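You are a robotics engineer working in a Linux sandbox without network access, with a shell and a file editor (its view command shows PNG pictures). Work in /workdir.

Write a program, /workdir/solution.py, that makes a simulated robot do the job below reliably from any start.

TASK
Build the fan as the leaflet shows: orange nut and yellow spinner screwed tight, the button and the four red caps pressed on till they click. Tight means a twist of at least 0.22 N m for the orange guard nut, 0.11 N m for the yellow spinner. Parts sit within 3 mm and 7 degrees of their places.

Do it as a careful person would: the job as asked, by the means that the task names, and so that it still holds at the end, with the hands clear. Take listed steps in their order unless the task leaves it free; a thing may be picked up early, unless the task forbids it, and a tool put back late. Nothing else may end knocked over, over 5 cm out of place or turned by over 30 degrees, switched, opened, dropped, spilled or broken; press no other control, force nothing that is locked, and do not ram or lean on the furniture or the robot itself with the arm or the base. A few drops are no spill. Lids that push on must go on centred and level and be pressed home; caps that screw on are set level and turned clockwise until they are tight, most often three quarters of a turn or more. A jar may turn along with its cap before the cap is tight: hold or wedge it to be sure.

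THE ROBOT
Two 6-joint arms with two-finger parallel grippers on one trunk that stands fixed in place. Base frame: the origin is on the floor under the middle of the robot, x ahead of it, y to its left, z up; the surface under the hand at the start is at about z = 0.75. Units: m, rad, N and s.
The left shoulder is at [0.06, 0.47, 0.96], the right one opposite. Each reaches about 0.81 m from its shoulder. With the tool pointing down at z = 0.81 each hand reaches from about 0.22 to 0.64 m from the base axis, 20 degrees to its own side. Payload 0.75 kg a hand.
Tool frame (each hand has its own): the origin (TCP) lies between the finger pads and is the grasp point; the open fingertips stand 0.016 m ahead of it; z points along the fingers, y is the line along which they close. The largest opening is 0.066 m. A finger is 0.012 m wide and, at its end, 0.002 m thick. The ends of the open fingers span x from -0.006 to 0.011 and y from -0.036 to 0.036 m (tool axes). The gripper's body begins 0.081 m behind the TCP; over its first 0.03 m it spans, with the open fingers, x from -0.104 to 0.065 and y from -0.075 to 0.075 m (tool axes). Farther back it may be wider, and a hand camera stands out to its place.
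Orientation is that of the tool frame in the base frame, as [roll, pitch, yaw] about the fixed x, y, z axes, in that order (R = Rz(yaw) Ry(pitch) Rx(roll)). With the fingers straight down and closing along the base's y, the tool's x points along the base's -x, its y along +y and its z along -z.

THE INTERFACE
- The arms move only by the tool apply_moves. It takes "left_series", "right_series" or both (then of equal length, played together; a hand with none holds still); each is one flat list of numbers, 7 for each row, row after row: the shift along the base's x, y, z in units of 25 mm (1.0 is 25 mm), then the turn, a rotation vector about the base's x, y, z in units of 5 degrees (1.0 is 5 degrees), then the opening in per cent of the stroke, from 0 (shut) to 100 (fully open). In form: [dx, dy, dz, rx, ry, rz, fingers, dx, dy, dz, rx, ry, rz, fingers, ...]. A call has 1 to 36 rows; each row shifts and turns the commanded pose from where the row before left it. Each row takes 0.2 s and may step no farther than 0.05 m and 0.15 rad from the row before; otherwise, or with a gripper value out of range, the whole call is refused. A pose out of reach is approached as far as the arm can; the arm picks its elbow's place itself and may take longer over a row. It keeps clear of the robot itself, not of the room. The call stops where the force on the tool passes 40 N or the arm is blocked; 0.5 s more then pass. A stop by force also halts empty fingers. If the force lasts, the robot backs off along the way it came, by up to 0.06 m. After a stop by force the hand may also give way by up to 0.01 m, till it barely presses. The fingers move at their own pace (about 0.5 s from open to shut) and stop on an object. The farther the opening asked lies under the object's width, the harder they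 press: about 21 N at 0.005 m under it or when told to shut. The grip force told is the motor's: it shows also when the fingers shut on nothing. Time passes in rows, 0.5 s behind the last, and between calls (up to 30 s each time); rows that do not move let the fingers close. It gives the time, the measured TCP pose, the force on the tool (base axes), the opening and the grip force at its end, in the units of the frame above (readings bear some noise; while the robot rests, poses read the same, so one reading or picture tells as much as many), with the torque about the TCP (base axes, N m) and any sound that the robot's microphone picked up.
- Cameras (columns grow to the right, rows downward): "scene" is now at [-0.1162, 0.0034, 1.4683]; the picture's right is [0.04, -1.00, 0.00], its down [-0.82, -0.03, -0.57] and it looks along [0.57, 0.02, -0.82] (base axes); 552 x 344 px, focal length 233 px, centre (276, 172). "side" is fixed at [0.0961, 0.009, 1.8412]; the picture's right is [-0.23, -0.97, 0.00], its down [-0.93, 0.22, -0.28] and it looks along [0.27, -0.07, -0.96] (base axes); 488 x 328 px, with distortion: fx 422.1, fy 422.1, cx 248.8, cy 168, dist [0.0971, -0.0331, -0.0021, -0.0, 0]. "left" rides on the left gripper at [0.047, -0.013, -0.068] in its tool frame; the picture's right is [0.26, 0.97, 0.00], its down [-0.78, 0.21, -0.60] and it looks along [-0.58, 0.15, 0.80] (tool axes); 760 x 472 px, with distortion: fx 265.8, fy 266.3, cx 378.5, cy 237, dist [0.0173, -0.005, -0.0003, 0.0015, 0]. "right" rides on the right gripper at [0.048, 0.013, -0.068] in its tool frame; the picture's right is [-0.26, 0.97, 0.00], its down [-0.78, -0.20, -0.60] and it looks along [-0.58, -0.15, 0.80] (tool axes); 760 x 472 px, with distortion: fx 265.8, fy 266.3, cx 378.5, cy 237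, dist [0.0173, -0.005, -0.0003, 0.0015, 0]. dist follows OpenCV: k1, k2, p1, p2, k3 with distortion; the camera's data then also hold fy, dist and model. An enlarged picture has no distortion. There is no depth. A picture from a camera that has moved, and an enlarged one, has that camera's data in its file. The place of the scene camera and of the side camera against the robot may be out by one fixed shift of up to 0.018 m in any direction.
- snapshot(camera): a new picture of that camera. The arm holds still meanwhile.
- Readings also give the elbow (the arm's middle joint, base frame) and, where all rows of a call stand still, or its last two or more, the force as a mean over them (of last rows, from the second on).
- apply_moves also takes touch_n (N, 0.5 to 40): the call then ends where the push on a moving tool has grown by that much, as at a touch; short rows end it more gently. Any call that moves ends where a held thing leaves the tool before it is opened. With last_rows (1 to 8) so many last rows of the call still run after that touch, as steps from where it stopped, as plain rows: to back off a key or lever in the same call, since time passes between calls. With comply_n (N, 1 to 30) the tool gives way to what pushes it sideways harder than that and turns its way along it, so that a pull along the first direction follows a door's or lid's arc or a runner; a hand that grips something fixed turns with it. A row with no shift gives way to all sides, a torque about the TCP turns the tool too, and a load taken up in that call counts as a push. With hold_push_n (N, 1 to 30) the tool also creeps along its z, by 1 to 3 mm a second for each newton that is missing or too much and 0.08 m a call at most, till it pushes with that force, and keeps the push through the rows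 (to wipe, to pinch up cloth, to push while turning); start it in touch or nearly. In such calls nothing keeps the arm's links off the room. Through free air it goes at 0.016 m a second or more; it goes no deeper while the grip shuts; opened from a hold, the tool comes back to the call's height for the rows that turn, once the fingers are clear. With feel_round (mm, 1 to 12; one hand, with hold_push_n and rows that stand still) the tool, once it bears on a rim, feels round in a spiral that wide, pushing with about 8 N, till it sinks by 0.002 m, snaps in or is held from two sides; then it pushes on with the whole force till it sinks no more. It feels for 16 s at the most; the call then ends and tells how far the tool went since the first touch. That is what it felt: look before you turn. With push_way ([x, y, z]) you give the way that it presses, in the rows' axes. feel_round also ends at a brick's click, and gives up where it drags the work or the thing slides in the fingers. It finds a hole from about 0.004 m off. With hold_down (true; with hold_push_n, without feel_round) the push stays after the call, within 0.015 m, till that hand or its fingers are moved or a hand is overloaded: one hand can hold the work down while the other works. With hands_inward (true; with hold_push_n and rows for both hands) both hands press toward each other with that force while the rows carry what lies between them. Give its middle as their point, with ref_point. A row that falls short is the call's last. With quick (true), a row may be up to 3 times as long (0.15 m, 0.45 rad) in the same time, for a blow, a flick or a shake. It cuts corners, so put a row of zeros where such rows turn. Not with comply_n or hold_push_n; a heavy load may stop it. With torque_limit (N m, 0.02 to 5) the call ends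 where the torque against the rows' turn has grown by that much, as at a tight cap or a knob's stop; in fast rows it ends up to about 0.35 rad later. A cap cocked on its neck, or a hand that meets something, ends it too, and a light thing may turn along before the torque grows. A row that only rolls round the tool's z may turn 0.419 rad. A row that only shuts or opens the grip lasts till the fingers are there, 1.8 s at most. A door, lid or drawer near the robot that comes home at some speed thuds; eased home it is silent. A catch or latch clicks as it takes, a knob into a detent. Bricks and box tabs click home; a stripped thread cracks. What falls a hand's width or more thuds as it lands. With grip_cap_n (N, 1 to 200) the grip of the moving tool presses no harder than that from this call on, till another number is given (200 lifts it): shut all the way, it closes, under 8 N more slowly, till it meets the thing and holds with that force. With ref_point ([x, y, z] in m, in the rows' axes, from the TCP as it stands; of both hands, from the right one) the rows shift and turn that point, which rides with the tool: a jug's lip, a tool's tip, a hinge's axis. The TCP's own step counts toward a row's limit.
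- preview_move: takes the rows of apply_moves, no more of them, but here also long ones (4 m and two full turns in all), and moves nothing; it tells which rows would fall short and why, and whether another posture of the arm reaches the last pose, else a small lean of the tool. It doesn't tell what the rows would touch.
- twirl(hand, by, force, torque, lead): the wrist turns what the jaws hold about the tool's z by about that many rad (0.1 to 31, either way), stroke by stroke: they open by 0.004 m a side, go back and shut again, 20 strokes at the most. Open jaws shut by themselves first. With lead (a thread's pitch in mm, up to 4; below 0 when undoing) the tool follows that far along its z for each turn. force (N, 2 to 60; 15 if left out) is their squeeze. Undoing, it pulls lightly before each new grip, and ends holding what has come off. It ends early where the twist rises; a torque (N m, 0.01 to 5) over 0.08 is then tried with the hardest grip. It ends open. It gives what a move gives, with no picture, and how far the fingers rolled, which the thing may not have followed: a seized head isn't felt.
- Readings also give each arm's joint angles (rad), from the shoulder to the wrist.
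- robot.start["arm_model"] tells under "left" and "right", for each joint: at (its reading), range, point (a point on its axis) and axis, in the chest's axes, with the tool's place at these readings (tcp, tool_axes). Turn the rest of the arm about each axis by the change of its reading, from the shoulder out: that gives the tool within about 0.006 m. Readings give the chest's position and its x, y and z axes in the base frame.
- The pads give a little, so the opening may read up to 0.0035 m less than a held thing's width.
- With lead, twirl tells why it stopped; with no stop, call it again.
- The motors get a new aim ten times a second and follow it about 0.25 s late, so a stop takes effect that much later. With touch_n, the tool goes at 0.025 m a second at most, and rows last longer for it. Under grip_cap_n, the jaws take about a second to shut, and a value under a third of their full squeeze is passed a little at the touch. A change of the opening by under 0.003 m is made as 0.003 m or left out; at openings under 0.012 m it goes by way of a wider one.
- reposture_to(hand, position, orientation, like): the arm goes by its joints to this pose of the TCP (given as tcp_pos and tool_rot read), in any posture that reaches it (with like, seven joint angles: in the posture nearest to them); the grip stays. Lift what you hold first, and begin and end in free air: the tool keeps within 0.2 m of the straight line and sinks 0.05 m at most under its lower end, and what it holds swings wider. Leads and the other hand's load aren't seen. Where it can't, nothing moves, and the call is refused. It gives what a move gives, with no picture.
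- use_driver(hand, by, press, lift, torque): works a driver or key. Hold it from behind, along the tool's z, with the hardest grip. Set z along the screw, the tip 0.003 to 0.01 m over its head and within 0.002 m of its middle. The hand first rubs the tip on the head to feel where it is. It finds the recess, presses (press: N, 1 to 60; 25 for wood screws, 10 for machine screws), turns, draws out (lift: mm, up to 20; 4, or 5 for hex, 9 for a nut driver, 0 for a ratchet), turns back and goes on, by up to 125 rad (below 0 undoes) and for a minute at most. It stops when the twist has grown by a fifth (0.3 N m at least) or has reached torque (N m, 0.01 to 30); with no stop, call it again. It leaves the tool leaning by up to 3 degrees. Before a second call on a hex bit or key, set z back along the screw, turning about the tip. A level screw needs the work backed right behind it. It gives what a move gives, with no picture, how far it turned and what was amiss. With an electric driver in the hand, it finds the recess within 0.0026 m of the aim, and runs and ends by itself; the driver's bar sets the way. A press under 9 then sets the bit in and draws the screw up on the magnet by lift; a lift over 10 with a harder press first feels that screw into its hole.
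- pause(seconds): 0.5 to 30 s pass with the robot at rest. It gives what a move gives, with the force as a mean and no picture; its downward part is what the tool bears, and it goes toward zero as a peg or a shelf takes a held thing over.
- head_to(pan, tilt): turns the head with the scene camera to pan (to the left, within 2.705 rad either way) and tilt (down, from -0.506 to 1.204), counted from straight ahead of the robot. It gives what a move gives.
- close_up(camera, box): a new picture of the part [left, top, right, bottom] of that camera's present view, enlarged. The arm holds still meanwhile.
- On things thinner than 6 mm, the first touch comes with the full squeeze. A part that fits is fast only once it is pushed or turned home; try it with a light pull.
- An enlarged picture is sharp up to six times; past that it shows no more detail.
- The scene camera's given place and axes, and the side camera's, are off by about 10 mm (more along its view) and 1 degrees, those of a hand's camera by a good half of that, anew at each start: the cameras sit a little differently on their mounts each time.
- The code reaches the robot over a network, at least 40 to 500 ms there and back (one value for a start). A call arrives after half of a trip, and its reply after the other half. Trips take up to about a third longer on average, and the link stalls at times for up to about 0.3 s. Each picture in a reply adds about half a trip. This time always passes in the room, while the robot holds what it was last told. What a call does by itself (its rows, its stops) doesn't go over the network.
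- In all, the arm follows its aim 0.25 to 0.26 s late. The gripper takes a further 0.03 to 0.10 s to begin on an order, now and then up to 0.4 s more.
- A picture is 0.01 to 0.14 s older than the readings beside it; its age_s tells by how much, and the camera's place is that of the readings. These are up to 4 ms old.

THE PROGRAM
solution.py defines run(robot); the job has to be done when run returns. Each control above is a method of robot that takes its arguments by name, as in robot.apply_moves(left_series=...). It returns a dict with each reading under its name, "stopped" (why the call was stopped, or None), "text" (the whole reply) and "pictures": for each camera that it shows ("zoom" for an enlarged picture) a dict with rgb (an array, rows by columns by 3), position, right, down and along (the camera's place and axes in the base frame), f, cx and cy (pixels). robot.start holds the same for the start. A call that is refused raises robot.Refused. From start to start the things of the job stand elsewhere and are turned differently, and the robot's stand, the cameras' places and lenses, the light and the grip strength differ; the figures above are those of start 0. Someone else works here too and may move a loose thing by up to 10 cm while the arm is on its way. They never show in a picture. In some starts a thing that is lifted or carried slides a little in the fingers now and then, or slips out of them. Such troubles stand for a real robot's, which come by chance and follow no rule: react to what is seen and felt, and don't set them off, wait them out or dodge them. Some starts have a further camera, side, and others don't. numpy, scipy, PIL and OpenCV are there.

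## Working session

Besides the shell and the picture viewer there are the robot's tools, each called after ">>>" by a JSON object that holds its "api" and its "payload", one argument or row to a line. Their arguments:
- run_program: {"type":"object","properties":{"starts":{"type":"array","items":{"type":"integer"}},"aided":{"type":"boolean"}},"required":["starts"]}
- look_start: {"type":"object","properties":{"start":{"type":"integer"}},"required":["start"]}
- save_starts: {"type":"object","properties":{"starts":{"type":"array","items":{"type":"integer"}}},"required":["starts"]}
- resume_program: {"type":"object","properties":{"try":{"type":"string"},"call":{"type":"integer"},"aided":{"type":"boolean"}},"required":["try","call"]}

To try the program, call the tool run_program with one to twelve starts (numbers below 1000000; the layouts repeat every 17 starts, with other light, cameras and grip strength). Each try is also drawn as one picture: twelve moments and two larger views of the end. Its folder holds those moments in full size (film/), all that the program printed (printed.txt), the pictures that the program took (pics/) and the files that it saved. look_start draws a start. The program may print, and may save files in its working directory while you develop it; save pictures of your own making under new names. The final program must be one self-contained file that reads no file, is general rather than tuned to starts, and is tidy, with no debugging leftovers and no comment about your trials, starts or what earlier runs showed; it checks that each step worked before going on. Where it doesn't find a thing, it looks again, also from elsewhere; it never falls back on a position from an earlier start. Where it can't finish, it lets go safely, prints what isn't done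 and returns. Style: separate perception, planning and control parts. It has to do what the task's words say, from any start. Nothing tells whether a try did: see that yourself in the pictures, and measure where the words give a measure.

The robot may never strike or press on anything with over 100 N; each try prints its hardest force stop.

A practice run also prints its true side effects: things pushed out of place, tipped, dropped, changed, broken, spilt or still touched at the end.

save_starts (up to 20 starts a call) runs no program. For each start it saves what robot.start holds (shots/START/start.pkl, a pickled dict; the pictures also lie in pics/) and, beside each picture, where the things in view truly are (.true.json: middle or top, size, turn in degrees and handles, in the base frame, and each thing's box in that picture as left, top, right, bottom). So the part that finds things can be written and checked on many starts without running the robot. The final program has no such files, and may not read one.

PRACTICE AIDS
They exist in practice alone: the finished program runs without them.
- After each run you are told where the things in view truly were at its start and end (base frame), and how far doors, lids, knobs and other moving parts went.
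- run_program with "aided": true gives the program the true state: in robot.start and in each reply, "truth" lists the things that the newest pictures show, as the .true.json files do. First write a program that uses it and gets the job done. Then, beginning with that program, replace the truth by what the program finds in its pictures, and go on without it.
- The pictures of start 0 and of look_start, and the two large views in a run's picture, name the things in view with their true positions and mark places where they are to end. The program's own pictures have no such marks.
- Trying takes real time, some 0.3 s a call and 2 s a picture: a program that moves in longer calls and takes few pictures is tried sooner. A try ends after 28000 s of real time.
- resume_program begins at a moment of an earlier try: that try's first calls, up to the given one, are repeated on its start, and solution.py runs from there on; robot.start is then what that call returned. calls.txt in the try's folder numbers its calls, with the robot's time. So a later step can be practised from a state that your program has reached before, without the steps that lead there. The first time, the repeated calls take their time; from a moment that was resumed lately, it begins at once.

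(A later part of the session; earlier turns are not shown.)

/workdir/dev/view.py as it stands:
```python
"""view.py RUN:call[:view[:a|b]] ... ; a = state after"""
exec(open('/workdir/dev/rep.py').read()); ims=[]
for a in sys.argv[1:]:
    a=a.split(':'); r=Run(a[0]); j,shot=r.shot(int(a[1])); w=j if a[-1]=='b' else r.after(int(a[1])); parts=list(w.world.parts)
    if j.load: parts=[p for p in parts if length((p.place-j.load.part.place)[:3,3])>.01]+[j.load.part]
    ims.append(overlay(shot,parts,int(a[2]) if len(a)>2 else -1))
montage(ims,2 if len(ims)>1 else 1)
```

```bash
cd /workdir && cat src/c_shapes.py src/e_vision.py
```

```text
# Every part's own frame has its origin in the middle of its underside and z up its axis.
# The foot's origin lies under the shaft, with x towards the toe.
PIN_ANGLES = np.pi / 4 + np.arange(4) * np.pi / 2
PIN_CIRCLE = 99 * MM
PEG = np.array([100, 0, 20]) * MM
TABLE_TOP, BOARD_TOP = 0.750, 0.757
BOARD_HALF = np.array([0.155, 0.4])
WORK_PLACE = np.array([0.5, 0.0, BOARD_TOP])        # the middle of the space ahead that both arms reach


def on_pin_circle(angle):
    return pose(level(angle) * PIN_CIRCLE, rot_z(angle))


def shaft_mesh():
    """The threaded boss and the shaft on top of the motor."""
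    return Mesh(lathe([(13.5, 97.3), (13.5, 112.5), (5.9, 112.5), (5.9, 117), (2.95, 117), (2.95, 155), (2, 156),
                       (0, 156)], [CREAM] * 2 + [STEEL] * 5, 24))


def foot_mesh():
    plate = np.array([(125.1, 0), (124.7, 17.9), (119.5, 31.4), (109.3, 41.4), (96.1, 46.4), (40.1, 55.3), (-8, 62.6),
                      (-21.6, 61.2), (-37.2, 55.8), (-51.7, 44.3), (-61.7, 28.2), (-65.2, 12.8), (-65.7, 0),
                      (-65.6, -29.8), (-57.6, -49.5), (-40.5, -62.2), (-22.1, -64.4), (-8.1, -62.2), (40, -54.4),
                      (96, -45.8), (109.2, -41.2), (119.5, -31.3), (124.6, -17.9)])
    inset = plate + 1.5 * unit(np.roll(plate, -1, 0) - np.roll(plate, 1, 0))[:, ::-1] * [-1, 1]
    key = square(14.8, 8)[1::2]
    lofts = [prism([(inset, 2.2), (plate, 5.2), (plate, 18.2), (inset, 20.7)], CREAM),
             lathe([(0, 30), (28, 30), (36.1, 42), (36.1, 93), (34.1, 95), (0, 95)], CREAM),
             prism([(key, 95), (key, 97.3)], DARK),
             *shaft_mesh().lofts,
             lathe([(2.9, 20), (2.9, 29.3), (2.3, 29.9), (0, 29.9)], DARK, 16, pose(PEG * [1, 1, 0]))]
    bracket = np.vstack([circle(15.7, 16)[:9], [(-19, -43), (19, -43)]])
    for angle in (0, np.pi):
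        place = pose(63 * MM * UP, rot_z(angle) @ rot([np.pi / 2, 0, 0]))
        lofts.append(prism([(bracket, 37.5), (bracket, 43.6)], CREAM, place))
        lofts.append(lathe([(8.75, 43.6), (8.75, 49.4), (7.2, 50.9), (0, 50.9)], GREEN, 24, place))
    return Mesh(*lofts)


def rear_guard_mesh():
    hole, hub = square(15.55, 48), circle(37.05, 48)
    lug = np.vstack([np.roll(circle(8.9, 24), 6, 0)[:13], [(-13, 8.9), (-13, -8.9)]])
    lofts = [lathe(ring(82.95, 88, 33.8, 42.1), GREEN, 96),
             loft([(hole, 0), (hub, 0), (hub, 3.1), (hole, 3.1), (hole, 0)], GREEN)]
    for angle in PIN_ANGLES:
        lofts.append(prism([(lug, 37.4), (lug, 42)], GREEN, on_pin_circle(angle)))
        lofts.append(lathe([(2.95, 42), (2.95, 54.2), (2.35, 54.8), (0, 54.8)], GREEN, 16, on_pin_circle(angle)))
    return Mesh(*lofts)


def front_guard_mesh():
    bridge = np.array([(-14, -6.1), (-6, -6.1), (-6, 6.1), (-14, 6.1)])
    lofts = [lathe(ring(83.05, 88, 0, 6), GREEN, 96),
             lathe([(0, 41), (20, 41), (20, 53.5), (18, 55.8), (13.1, 55.8), (0, 56)], [GREEN] * 4 + [CREAM])]
    for angle in PIN_ANGLES:
        lofts.append(lathe(ring(3.65, 9, 0, 3.9), GREEN, 24, on_pin_circle(angle)))
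        lofts.append(prism([(bridge, 0), (bridge, 3.9)], GREEN, on_pin_circle(angle)))
    return Mesh(*lofts)


def propeller_mesh():
    blade = np.array([(13.4, -5.3, 5.7), (39.9, -17.9, 4.1), (47.5, -20.6, 3.9), (55, -20.7, 4), (62.3, -16.9, 4.7),
                      (68.2, -8.3, 6), (71.3, 4.5, 7.8), (70.4, 18.4, 9.8), (63.9, 32.9, 12.1), (54.4, 42.1, 14.2),
                      (46.4, 44.8, 15.4), (39, 42, 16.6), (27.5, 21.3, 15.7), (21.1, 13.4, 15), (11.3, 4.8, 14.4)])
    sections = [(blade[:, :2], blade[:, 2] - 0.6), (blade[:, :2], blade[:, 2])]
    return Mesh(lathe(ring(3.35, 16.1, 0, 28), BLUE),
                *(prism(sections, BLUE, pose(rotation=rot_z(k * np.pi / 2))) for k in range(4)))


def knob_mesh(radius, shoulder, crown, height, paint):
    """A round cap with a bevelled top and a blind hole underneath; the crown is (radius, height)."""
    return Mesh(lathe([(0, 1), (3.3, 1), (3.3, 0), (radius, 0), (radius, shoulder), crown, (0, height)],
                      [HIDDEN] * 2 + [paint] * 4))


def finger_mesh(opening):
    """Both fingers in the tool frame. Only their slim ends are modelled closely enough to be fitted."""
    sections = [(-70, -24, 26, 9, 52), (-38, -21, 24, 5, 46), (-24, -16, 16.4, 3.9, 19.7), (16, -1.4, 8.6, -0.1, 1.6)]
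    lofts = []
    for side in (1, -1):
        outlines = [((np.array([(x1, y0), (x1, y1), (x0, y1), (x0, y0)]) + [0, opening / MM / 2]) * [1, side], z)
                    for z, x0, x1, y0, y1 in sections]
        lofts.append(prism([(outline[::side], z) for outline, z in outlines], [HIDDEN] * 3 + [FINGER] * 2))
    return Mesh(*lofts)


def cloud_of(*meshes, spacing=4 * MM):
    """Points spread over the surfaces of meshes."""
    points = []
    for quad in (mesh.points[face] for mesh in meshes for face in mesh.faces):
        sides = np.linalg.norm(quad - np.roll(quad, 1, 0), axis=1)
        u, v = (np.linspace(0, 1, int(span / spacing) + 2)[:, None] for span in (sides[1::2].max(), sides[::2].max()))
        near, far = quad[0] + u * (quad[1] - quad[0]), quad[3] + u * (quad[2] - quad[3])
        points.append((near + v[:, None] * (far - near)).reshape(-1, 3))
    points = np.vstack(points)
    return points[np.unique(np.floor(points / spacing), axis=0, return_index=True)[1]]


class Kind:
    """One kind of part. The cage is the profile of a guard's wires, which are too thin to be fitted."""

    def __init__(self, name, mesh, paint, period=0.0, cage=None):
        self.name, self.mesh, self.paint, self.cage = name, mesh, paint, cage
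        self.period = period        # the turn about its axis after which it looks the same; 0 for round parts
        self.radius = np.linalg.norm(mesh.points[:, :2], axis=1).max()
        self.height = mesh.points[:, 2].max()

    def cloud(self):
        return cloud_of(self.mesh, *([Mesh(lathe(self.cage, HIDDEN))] if self.cage else []))


FOOT = Kind("foot", foot_mesh(), CREAM, 2 * np.pi)
REAR = Kind("rear guard", rear_guard_mesh(), GREEN, np.pi / 2, [(37, 2), (62, 4), (76, 11), (84, 22), (86, 34)])
FRONT = Kind("front guard", front_guard_mesh(), GREEN, np.pi / 2, [(86, 6), (84, 18), (76, 30), (60, 39), (20, 43)])
PROPELLER = Kind("propeller", propeller_mesh(), BLUE, np.pi / 2)
NUT = Kind("nut", Mesh(lathe([(14, 0), (23.85, 0), (23.85, 13.2), (22.5, 14.1), (14, 14.1), (14, 0)], ORANGE, 48)),
           ORANGE)
SPINNER = Kind("spinner", knob_mesh(13.47, 16.2, (10.75, 19.7), 21, YELLOW), YELLOW)
BUTTON = Kind("button", knob_mesh(10.95, 14.7, (10.2, 16.5), 17, DARK), DARK)
CAP = Kind("cap", knob_mesh(7.98, 15.85, (7.25, 17.45), 18, RED), RED)

GUARDS = Kind("guards", joined((REAR.mesh, pose()), (FRONT.mesh, pose(42.1 * MM * UP))), GREEN, np.pi / 2)
SMALL = (NUT, SPINNER, BUTTON, CAP)
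# ======================================================================================
# Perception: pictures, paints and the fitting of shapes to edges
# ======================================================================================

MAT_COLOUR = np.array([85.0, 95.0, 103.0])
RIBBED = (ORANGE, YELLOW)       # the paints of the parts that have fine ribs, which their shapes leave out


class View:
    """A picture as a pinhole camera took it. Camera axes: x right, y down, z along the view."""

    def __init__(self, picture, gains=1.0):
        self.f, self.centre = picture["f"], np.array([picture["cx"], picture["cy"]]) - 0.5
        rgb = picture["rgb"]
        if "dist" in picture:
            lens = np.array([[self.f, 0, self.centre[0]], [0, picture["fy"], self.centre[1]], [0, 0, 1]])
            pinhole = lens.copy()
            pinhole[1, 1] = self.f
            maps = cv2.initUndistortRectifyMap(lens, np.asarray(picture["dist"], float), None, pinhole,
                                               rgb.shape[1::-1], cv2.CV_32F)
            rgb = cv2.remap(rgb, *maps, cv2.INTER_CUBIC, borderMode=cv2.BORDER_REPLICATE)
        self.rgb = (rgb * gains).astype(np.float32)
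        self.size = np.array(rgb.shape[1::-1])
        axes = np.stack([picture["right"], picture["down"], picture["along"]], 1)
        self.told = pose(picture["position"], Rotation.from_matrix(axes).as_matrix())

    def project(self, points):
        return points[..., :2] / np.maximum(points[..., 2:], 1e-4) * self.f + self.centre

    def rays(self, pixels):
        flat = (np.asarray(pixels, float) - self.centre) / self.f
        return np.concatenate([flat, np.ones_like(flat[..., :1])], -1)

    def inside(self, pixels, margin=0):
        return ((pixels >= margin) & (pixels <= self.size - 1 - margin)).all(-1)

    def box_around(self, points):
        """The box, shaped like the picture, that holds these points; no smaller than is worth enlarging."""
        pixels = self.project(points)
        low, high = pixels.min(0), pixels.max(0)
        half = np.clip(((high - low) / self.size).max(), 1 / 6, 0.99) * self.size / 2
        middle = np.clip((low + high) / 2, half, self.size - half)
        return [int(x) for x in (*(middle - half), *(middle + half))]

    def colours(self, pixels):
        """The colours at a two-dimensional array of pixels."""
        return cv2.remap(self.rgb, pixels.astype(np.float32), None, cv2.INTER_LINEAR,
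                         borderMode=cv2.BORDER_REPLICATE)


def likeness(rgb, paint):
    """How much white-balanced colours look like a paint, from 0 to 1."""
    logs = np.log(rgb + 10)
    u, v = logs[..., 0] - logs[..., 1], logs[..., 2] - logs[..., 1]
    if paint == GREEN:
        score = np.minimum((-u - 0.08) / 0.35, (0.04 - v) / 0.2)
    elif paint == BLUE:
        score = np.minimum((-u - 0.18) / 0.3, (v + 0.08) / 0.12)
    elif paint == RED:
        score = np.minimum((u - 0.28) / 0.4, (v + 0.6) / 0.25)
    elif paint == ORANGE:
        score = np.minimum((u - 0.3) / 0.17, (-v - 0.35) / 0.3)
    elif paint == YELLOW:
        score = np.minimum((-v - 0.45) / 0.35, (0.48 - u) / 0.12)
    elif paint == WOOD:
        score = np.minimum((u - 0.08) / 0.12, (-v - 0.15) / 0.15)
    elif paint == CREAM:
        light = rgb.mean(-1)
        score = np.maximum((light - 110) / 60, np.minimum((u - v + 0.1) / 0.18, (light - 40) / 30))
        score = np.minimum(score, (0.36 - np.hypot(u - 0.03, v + 0.05)) / 0.12)
    else:
        score = np.minimum((92 - rgb.max(-1)) / 45, (0.45 - np.hypot(u, v)) / 0.2)
    return np.clip(score, 0, 1)


def first_hits(rays, bodies):
    """The depth and paint of what each ray meets first among (mesh, pose in the camera) bodies."""
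    depth, paint = np.full(len(rays), np.inf), np.full(len(rays), BACKDROP)
    rays32 = rays.astype(np.float32)
    for mesh, place in bodies:
        eye = inverse(place)[:3, 3]
        facing = np.flatnonzero(np.sum((eye - mesh.centres) * mesh.normals, 1) > 0)
        quads = apply(place, mesh.points)[mesh.faces[facing]]
        walls = unit(np.cross(quads, np.roll(quads, -1, 1))).astype(np.float32)
        within = rays32 @ walls[:, 0].T <= 1e-6
        for k in (1, 2, 3):
            within &= rays32 @ walls[:, k].T <= 1e-6
        r, q = np.nonzero(within)
        normals = mesh.normals[facing[q]] @ place[:3, :3].T
        reach = np.sum(normals * quads[q, 0], 1) / np.minimum(np.sum(normals * rays[r], 1), -1e-9)
        reach[reach <= 0] = np.inf
        np.minimum.at(depth, r, reach)
        nearest = np.isfinite(reach) & (reach == depth[r])
        paint[r[nearest]] = mesh.paints[facing[q[nearest]]]
    return depth, paint


@dataclass
class Outline:
    """Points on the visible paint borders of a shape in one view."""
    view: View
    edges: np.ndarray       # the mesh edge of each point, running with the shape on its left
    along: np.ndarray       # where on that edge, from 0 to 1
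    inner: np.ndarray       # the paint on the shape's side
    outer: np.ndarray       # the paint beyond

    def locate(self, mesh, place):
        """The points in the camera frame, their pixels and the outward normals in the picture."""
        start, end = (apply(place, mesh.points[self.edges[:, k]]) for k in (0, 1))
        points = start + self.along[:, None] * (end - start)
        pixels = self.view.project(points)
        way = unit(self.view.project(points + 1e-4 * unit(end - start)) - pixels)
        return points, pixels, np.stack([-way[:, 1], way[:, 0]], 1)

    def only(self, keep):
        return Outline(self.view, self.edges[keep], self.along[keep], self.inner[keep], self.outer[keep])


def outline_of(view, mesh, place, others=(), most=500, gap=2.0):
    """Samples the borders of a shape that should show in a view, given the other bodies there."""
    eye = inverse(place)[:3, 3]
    facing = np.sum((eye - mesh.centres) * mesh.normals, 1) > 0
    edges = np.vstack([mesh.edges, mesh.edges[:, [1, 0, 3, 2]]])
    left, right = mesh.paints[edges[:, 2]], mesh.paints[edges[:, 3]]
    edges = edges[facing[edges[:, 2]] & (left != HIDDEN) & (~facing[edges[:, 3]] | (left < right))]
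    ends = apply(place, mesh.points)[edges[:, :2]]
    pixels = view.project(ends)
    near = (ends[..., 2].min(1) > 0.01) & (pixels.max(1) > 0).all(1) & (pixels.min(1) < view.size).all(1)
    edges, spans = edges[near], np.linalg.norm(pixels[near, 1] - pixels[near, 0], axis=1)
    total = np.r_[0, np.cumsum(spans)]
    marks = np.arange(0.5, total[-1], max(2.0, total[-1] / most))
    which = np.searchsorted(total, marks, side="right") - 1
    inner = mesh.paints[edges[which, 2]]
    outline = Outline(view, edges[which], (marks - total[which]) / spans[which], inner, inner)
    points, pixels, normals = outline.locate(mesh, place)
    probes = np.vstack([pixels - 0.3 * normals, pixels + gap * normals])
    depth, paint = (a.reshape(2, -1) for a in first_hits(view.rays(probes), [(mesh, place), *others]))
    outline.outer = paint[1]
    clear = (depth[1] > points[:, 2] - 2 * MM) & (paint[0] == inner)
    clear &= ~(np.isin(inner, (STEEL, CREAM)) & np.isin(paint[1], (STEEL, CREAM)) | (inner == STEEL) & (paint[1] == BACKDROP))
    return outline.only(clear & (paint[1] != inner) & (paint[1] < FINGER) & view.inside(pixels, 3))


def find_edges(outline, pixels, normals, reach):
    """Searches across an outline; gives each edge's offset in pixels and how clear it is."""
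    steps = np.arange(-reach - 5, reach + 6)
    line = pixels[:, None] + steps[None, :, None] * normals[:, None]
    side = (normals[:, ::-1] * [1, -1])[:, None]
    rgb = sum(outline.view.colours(line + k * side) for k in (-1.2, 0, 1.2)) / 3
    belongs = np.zeros(rgb.shape[:2])
    for inner, outer in set(zip(outline.inner, outline.outer)):
        rows = (outline.inner == inner) & (outline.outer == outer)
        if inner in (DARK, FINGER) and outer in (BACKDROP, CREAM):
            belongs[rows] = -np.log(rgb[rows].max(-1) + 10) / 0.5
        elif inner in (CREAM, STEEL) and outer != BACKDROP:
            belongs[rows] = 1 - likeness(rgb[rows], outer)
        else:
            belongs[rows] = likeness(rgb[rows], inner)
    mean = (belongs[:, :-1] + belongs[:, 1:]) / 2
    fall = np.minimum(mean[:, 2:-7] - mean[:, 7:-2], 1) * outline.view.inside(line[:, 5:-5], 3)
    change = np.linalg.norm(rgb[:, 2:] - rgb[:, :-2], axis=2)
    near = steps[5:-5] / (reach + 1)
    best = np.argmax(fall * (1 - 0.5 * near ** 2) * np.sqrt(change[:, 4:-4]), 1)
    rows = np.arange(len(best))[:, None]
    window = best[:, None] + 5 + np.arange(-3, 4)
    contrast = rgb[rows[:, 0], window[:, -1]] - rgb[rows[:, 0], window[:, 0]]
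    slope = np.einsum("nkc,nc->nk", rgb[rows, window + 1] - rgb[rows, window - 1], unit(contrast))
    slope = np.maximum(slope - 0.3 * slope.max(1, keepdims=True), 0) + 1e-6
    offset = np.sum(slope * steps[window], 1) / slope.sum(1)
    return offset, np.clip((fall[rows[:, 0], best] - 0.2) / 0.4, 0, 1)


@dataclass
class Fit:
    """A shape's pose, and how well the pictures bear it out."""
    place: np.ndarray
    cover: np.ndarray       # the covariance of a step that nudges the pose
    share: float            # the share of the expected outline that was found in place
    count: int              # the number of outline points found in place

    def moved(self, frame):
        """The same fit in another frame, given the pose of its present frame in that one."""
        turn = np.kron(np.eye(2), frame[:3, :3])
        return Fit(frame @ self.place, turn @ self.cover @ turn.T, self.share, self.count)


def spread(shift, turn, axes=np.eye(3)):
    """A pose covariance from the standard deviations along and about axes, one for each or one for all."""
    roots = np.kron(np.eye(2), axes) * np.r_[np.ones(3) * shift, np.ones(3) * turn]
    return roots @ roots.T


def edge_terms(outline, mesh, place, targets):
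    """How far an outline lies from its edges, the slope of that, and its noise, all in pixels."""
    points, pixels, normals = outline.locate(mesh, place)
    scale = outline.view.f / points[:, 2]
    way = np.c_[normals, -np.sum(normals * points[:, :2], 1) / points[:, 2]] * scale[:, None]
    slope = np.c_[way, np.cross(points - place[:3, 3], way)]
    roughness = np.where(np.isin(outline.inner, RIBBED), 0.2 * MM, 0.07 * MM)
    return np.sum((targets - pixels) * normals, 1), slope, np.hypot(0.35, roughness * scale)


def fit_shape(views, mesh, guess, cover, others=(), reach=4 * MM, start=None):
    """Fits a shape to the edges in views taken from one place; the guess and its covariance are the prior.

    A seventh unknown lets all edges lie a little outside or inside the outline, so that size says little of range.
    """
    prior, place = np.eye(7), guess if start is None else start
    prior[:6, :6] = np.linalg.inv(cover)
    normal, swell, share, count = prior, 0.0, 0.0, 0
    reaches = [reach, reach] + [reach / 2 ** k for k in range(1, 6) if reach / 2 ** k > 0.6 * MM] + [0.6 * MM] * 2
    for reach in reaches:
        found = []
        for view in views:
            outline = outline_of(view, mesh, place, others)
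            if len(outline.edges) > 5:
                points, pixels, normals = outline.locate(mesh, place)
                span = int(np.clip(reach * view.f / np.median(points[:, 2]), 2, 70))
                offset, clear = find_edges(outline, pixels, normals, span)
                found.append((outline, pixels + offset[:, None] * normals, clear, np.full(len(clear), span)))
        if not found:
            return Fit(place, cover, 0.0, 0)
        clear, spans = (np.concatenate([f[k] for f in found]) for k in (2, 3))
        for narrowing in (1.0, 0.6, 0.35, 0.2, 0.2):
            terms = [edge_terms(outline, mesh, place, targets) for outline, targets, _, _ in found]
            miss, slope, noise = (np.concatenate(t) for t in zip(*terms))
            miss, slope = miss - swell * noise, np.c_[slope, noise]
            width = np.maximum(1.5 * noise, spans * narrowing * 0.5)
            weight = clear / (1 + (miss / width) ** 2) ** 2 / noise ** 2 * min(1, 120 / len(miss))
            normal = slope.T @ (slope * weight[:, None]) + prior
            step = np.linalg.solve(normal, slope.T @ (weight * miss) + prior @ np.r_[difference(guess, place), -swell])
            place, swell = nudged(place, step[:6]), swell + step[6]
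        good = (clear > 0.3) & (np.abs(miss) < 3 * noise)
        share, count = float(good.mean()), int(good.sum())
    return Fit(place, np.linalg.inv(normal)[:6, :6], share, count)
```

```bash
cd /workdir && python dev/view.py 053_start5:66 053_start5:63:3 053_start0:124 053_start0:403 && cat src/h_room.py src/d_kin.py
```

```text
# ======================================================================================
# Planning: room for the hand, and routes
# ======================================================================================

AMPLE = 25 * MM             # more room than this is of no further use
FOREARM_RADIUS = 45 * MM
# A finger's sections from the palm to the tip: z, least and greatest x, and thickness.
FINGER_SECTIONS = np.array([(-81, -24, 26, 52), (-38, -21, 24, 46), (-24, -16, 16.4, 19.7), (16, -3, 9.5, 2.5)]) * MM
# The low and high corners of the camera and of the gripper's body, with y folded to its size.
HAND_BOXES = np.array([[(26, 0, -90), (72, 38, -52)], [(-104, 0, -200), (65, 75, -81)]]) * MM
HAND_CLOUD = np.vstack([cloud_of(finger_mesh(50 * MM), spacing=10 * MM)] + [
    np.stack(np.meshgrid(*np.linspace([low[0], -high[1], low[2]], high, 8).T), -1).reshape(-1, 3)
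    for low, high in HAND_BOXES])


def surroundings(board):
    """Points on what stands around the board: the leaflet and the tub behind it, the furniture beside the table."""
    rise, y = np.meshgrid(np.arange(0, 0.28, 0.02), np.arange(-0.6, 0.6, 0.02))
    behind = np.stack([BOARD_HALF[0] + 0.03 + 0.5 * rise, y, rise], -1).reshape(-1, 3)
    rise, x = np.meshgrid(np.arange(0, 0.13, 0.02), np.arange(-0.1, 0.3, 0.02))
    beside = np.stack([x, np.full_like(x, BOARD_HALF[1] + 0.18), rise], -1).reshape(-1, 3)
    return apply(board, np.vstack([behind, beside, beside * [1, -1, 1]]))


class Obstacles:
    """Everything that a hand has to keep clear of."""

    def __init__(self, world, walls=True):
        self.world = world
        self.tree = cKDTree(np.vstack([world.cloud()] + [surroundings(world.board)] * walls))
        self.high = self.tree.data[self.tree.data[:, 2] > BOARD_TOP + 0.07][::3]

    def hand_room(self, tool, opening):
        """The least distance from the hand to a thing."""
        points = (self.tree.data - tool[:3, 3]) @ tool[:3, :3]
        x, y, z = points[(points[:, 2] < FINGER_SECTIONS[-1, 0] + AMPLE) & (np.abs(points[:, 1]) < 0.11)].T
        y = np.abs(y)
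        depth, back, front, thickness = FINGER_SECTIONS.T
        outside = [[np.maximum(np.interp(z, depth, back) - x, x - np.interp(z, depth, front)),
                    np.maximum(opening / 2 - y, y - opening / 2 - np.interp(z, depth, thickness)), z - depth[-1]]]
        outside += [[np.maximum(low[k] - v, v - high[k]) for k, v in enumerate((x, y, z))] for low, high in HAND_BOXES]
        return float(np.sqrt((np.maximum(outside, 0) ** 2).sum(1).min(initial=AMPLE ** 2)))

    def floor_room(self, tool, opening):
        """How high the fingertips, or with a margin the rest of the hand, are above the board or the table."""
        depth, back, front, _ = FINGER_SECTIONS[-1]
        tips = [(x, y, depth) for x in (back, front) for y in (-opening / 2, opening / 2)]
        corners = [(x, y, high[2]) for low, high in HAND_BOXES for x in (low[0], high[0]) for y in (-high[1], high[1])]
        points = apply(tool, tips + corners)
        return float((points[:, 2] - self.world.floor(points) - np.repeat([0, 5 * MM], [4, 8])).min())

    def forearm_room(self, chain, tool):
        elbow, wrist = chain.joints(chain.solve(tool))
        points, bone = self.high - elbow, wrist - elbow
        aside = points - np.outer(np.clip(points @ bone / (bone @ bone), 0, 1), bone)
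        return float(np.linalg.norm(aside, axis=1).min(initial=np.inf) - FOREARM_RADIUS)

    def room(self, chain, tool, opening, load=None):
        """The least room for an arm and for a load, given as points in the tool frame."""
        rooms = [self.hand_room(tool, opening), self.floor_room(tool, opening), self.forearm_room(chain, tool),
                 deck_room(tool) + 5 * MM]
        if load is not None:
            points = apply(tool, load)
            rooms += [self.tree.query(points, distance_upper_bound=AMPLE)[0].min(), points[:, 2].min() - BOARD_TOP]
        return min(rooms)

    def crowding(self, tool, opening, chain=None):
        """A cost for a hand that works at a pose; infinite where it does not fit."""
        if self.floor_room(tool, opening) < 0.5 * MM or chain and self.forearm_room(chain, tool) < 10 * MM:
            return np.inf
        room = self.hand_room(tool, opening)
        return 3 * shortfall(room, 7 * MM) ** 2 if room > 1 * MM else np.inf


def rows_for(chain, start, end, speed):
    """How many rows a move between joint angles needs at a speed, 1 being the briskest."""
    step, turn = difference(chain.forward(end), chain.forward(start)), np.abs(end - start)
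    return int(np.ceil(max(length(step[:3]) / 0.03, turn[:3].max() / 0.06, turn[3:].max() / 0.1,
                           length(step[3:]) / 0.11, 1e-3) / speed))


def line(chain, start, target, speed):
    """Joint angles along a straight line from joint angles to a pose."""
    tool = chain.forward(start)
    step, count = difference(target, tool), rows_for(chain, start, chain.solve(target), speed)
    return [chain.solve(nudged(tool, step * k / count)) for k in range(1, count + 1)]


def arc(chain, start, target, speed):
    """Joint angles that change evenly from joint angles to those of a pose, gently at both ends."""
    end = chain.solve(target)
    count = rows_for(chain, start, end, speed) + 1
    while True:
        shares = np.interp(np.arange(count + 1), [0, 1, max(count - 1, 1), count], [0, 0.5, count - 1.4, count - 0.9])
        path = start + np.outer(shares / shares[-1], end - start)
        poses = [chain.forward(q) for q in path]
        steps = np.array([difference(a, b) for a, b in zip(poses, poses[1:])])
        if np.linalg.norm(steps[:, 3:], axis=1).max() < 0.125 and np.linalg.norm(steps[:, :3], axis=1).max() < 0.036:
            return list(path[1:])
        count += 2


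def plan_route(chain, start, target, obstacles, opening, load=None, speed=1.0):
    """Joint angles from joint angles to a pose, over whatever is in the way; None if there is no way."""
    ends = [chain.forward(start), target]
    end_rooms = [obstacles.room(chain, end, opening, load) - 2 * MM for end in ends]

    def clear(angles):
        tool = chain.forward(angles)
        near_ends = [room + 0.3 * length(tool[:3, 3] - end[:3, 3]) for room, end in zip(end_rooms, ends)]
        return obstacles.room(chain, tool, opening, load) >= min(20 * MM, *near_ends)

    for height in np.arange(min(end[2, 3] for end in ends), 1.16, 0.025):
        first, last = (chain.drawn_in(lifted(end, height - end[2, 3])) if end[2, 3] < height else None for end in ends)
        path = [start]
        if first is not None:
            path += line(chain, start, first, 0.7 * speed)
            path += path[-1:]
        path += arc(chain, path[-1], target if last is None else last, speed)
        if last is not None:
            path += path[-1:] + line(chain, path[-1], target, 0.7 * speed)
        if all(clear(b) and clear((a + b) / 2) for a, b in zip(path, path[1:])):
            return path[1:]
    return None
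# ======================================================================================
# Kinematics
# ======================================================================================

DOWN = np.diag([-1.0, 1.0, -1.0])
DECK_EDGE = np.array([0.151, 0.813])        # x and z of the front edge of the deck on which the arms stand
# Balls around the hand that the robot keeps off its deck: x, y and z in the tool frame, and the radius.
HAND_BALLS = np.array([(0, 35, 16, 40), (0, -35, 16, 40), (0, 70, -70, 38), (0, -70, -70, 38), (60, 0, -70, 36),
                       (-80, 0, -100, 57), (0, 0, -170, 66)]) * MM


def facing(yaw, tilt=0.0):
    """A tool rotation: fingers down and leaning by tilt towards the heading yaw, closing across it."""
    return rot_z(yaw) @ rot_y(-tilt) @ DOWN


def deck_room(tools):
    """How far the hand keeps from the deck at a tool pose, or at each of an array of them."""
    centres = tools[..., ::2, :3] @ HAND_BALLS[:, :3].T + tools[..., ::2, 3:]
    return (np.linalg.norm(np.maximum(centres - DECK_EDGE[:, None], 0), axis=-2) - HAND_BALLS[:, 3]).min(-1)


class Chain:
    """One arm: waist, shoulder, elbow and a three-axis wrist. With all joints at zero it points up."""
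    MOVING = [0, 1, 3, 4, 5, 6]

    def __init__(self, start, side):
        model = start["arm_model"][side]
        chest = pose(start["chest position"], np.array(start["chest axes"]).T)
        _, self.shoulder, elbow, _, wrist, _ = apply(chest, np.array(model["point"])[self.MOVING])
        self.limits = np.array(model["range"])[self.MOVING]
        self.upper, self.fore = length(elbow - self.shoulder), length(wrist - elbow)
        self.hand = length(apply(chest, model["tcp"]) - wrist)
        out = level(heading(wrist - self.shoulder))
        self.crank = np.arctan2((elbow - self.shoulder) @ out, elbow[2] - self.shoulder[2]) - model["at"][1]
        self.first_tool = chest @ pose(model["tcp"], Rotation.from_matrix(np.array(model["tool_axes"]).T).as_matrix())
        axes = np.array(model["axis"])[self.MOVING] @ chest[:3, :3].T
        self.signs = np.sign(np.sum(axes * self.jacobian(self.solve(self.first_tool))[3:].T, 1))

    def joints(self, q):
        """The places of the elbow and the wrist."""
        out = level(q[0])
        elbow = self.shoulder + self.upper * (np.sin(q[1] + self.crank) * out + np.cos(q[1] + self.crank) * UP)
        return elbow, elbow + self.fore * (np.sin(q[1] + q[2]) * out + np.cos(q[1] + q[2]) * UP)

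    def forward(self, q):
        rotation = rot_z(q[0]) @ rot_y(q[1] + q[2]) @ rot_z(q[3]) @ rot_y(q[4]) @ rot_z(q[5])
        return pose(self.joints(q)[1] + self.hand * rotation[:, 2], rotation)

    def jacobian(self, q, point=np.zeros(3)):
        """How each joint shifts a point that rides with the tool, and turns the tool."""
        elbow, wrist = self.joints(q)
        tool, forearm = self.forward(q), rot_z(q[0]) @ rot_y(q[1] + q[2]) @ rot_z(q[3])
        across = level(q[0] + np.pi / 2)
        axes = np.array([UP, across, across, forearm[:, 2], forearm[:, 1], tool[:3, 2]])
        levers = apply(tool, point) - np.array([self.shoulder, self.shoulder, elbow, wrist, wrist, wrist])
        return np.vstack([np.cross(axes, levers).T, axes.T])

    def lever(self, q):
        """How far out from the shoulder the arm's weight hangs."""
        return (np.mean(self.joints(q), 0) - self.shoulder) @ level(q[0])

    def sag(self, q):
        """How far each joint's aim lies from it under the arm's weight."""
        return np.array([0, -58 * self.lever(q), -11, 0, 0, 0]) * 1e-3

    def slack(self, q):
        """How far friction lets each joint trail its aim."""
        return np.array([4.5, 3 + 30 * abs(self.lever(q)), 6, 3.5, 3, 5]) * 1e-3

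    def to_wrist(self, tools):
        return tools[..., :3, 3] - self.hand * tools[..., :3, 2] - self.shoulder

    def spare(self, tools):
        """How much farther the arm could stretch than a tool pose, or each of an array of them, asks."""
        return self.upper + self.fore - np.linalg.norm(self.to_wrist(tools), axis=-1)

    def solve(self, tools):
        """The joint angles for tool poses, elbow up; a pose out of reach gives the stretched arm."""
        x, y, z = np.moveaxis(self.to_wrist(tools), -1, 0)
        waist = np.arctan2(y, x)
        bend = np.arccos(np.clip((x * x + y * y + z * z - self.upper ** 2 - self.fore ** 2)
                                 / (2 * self.upper * self.fore), -1, 1))
        lean = (np.arctan2(np.hypot(x, y), z)
                - np.arctan2(self.fore * np.sin(bend), self.upper + self.fore * np.cos(bend)))
        cw, sw, cp, sp = np.cos(waist), np.sin(waist), np.cos(lean + bend), np.sin(lean + bend)
        forearm = np.stack([cw * cp, sw * cp, -sp, -sw, cw, 0 * cw, cw * sp, sw * sp, cp], -1)
        w = forearm.reshape(*waist.shape, 3, 3) @ tools[..., :3, :3]
        return np.stack([waist, lean - self.crank, bend + self.crank, np.arctan2(w[..., 1, 2], w[..., 0, 2]),
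                         np.arccos(np.clip(w[..., 2, 2], -1, 1)), np.arctan2(w[..., 2, 1], -w[..., 2, 0])], -1)

    def strain(self, tools):
        """A cost for tool poses that grows towards the arm's limits and is infinite beyond them."""
        q, spare, room = self.solve(tools), self.spare(tools), deck_room(tools)
        play = np.minimum(q - self.limits[:, 0], self.limits[:, 1] - q).min(-1)
        within = (play > 0.05) & (spare > 8 * MM) & (room > 10 * MM) & (q[..., 4] > 0.3) & (np.abs(q[..., 3]) < 2.4)
        cost = (1.5 * shortfall(spare, 40 * MM) ** 2 + 2 * shortfall(play, 0.25) ** 2 + shortfall(room, 30 * MM)
                + 4 * shortfall(q[..., 4], 0.8) ** 2 + 0.35 * q[..., 3] ** 2 + 0.03 * q[..., 5] ** 2)
        return np.where(within, cost, np.inf)

    def drawn_in(self, tool, spare=12 * MM):
        """A tool pose, brought towards the shoulder as far as the reach asks."""
        while self.spare(tool) < spare and length(self.to_wrist(tool)[:2]) > 0.1:
            tool = shifted(tool, -3 * MM * level(heading(self.to_wrist(tool))))
        return tool
```

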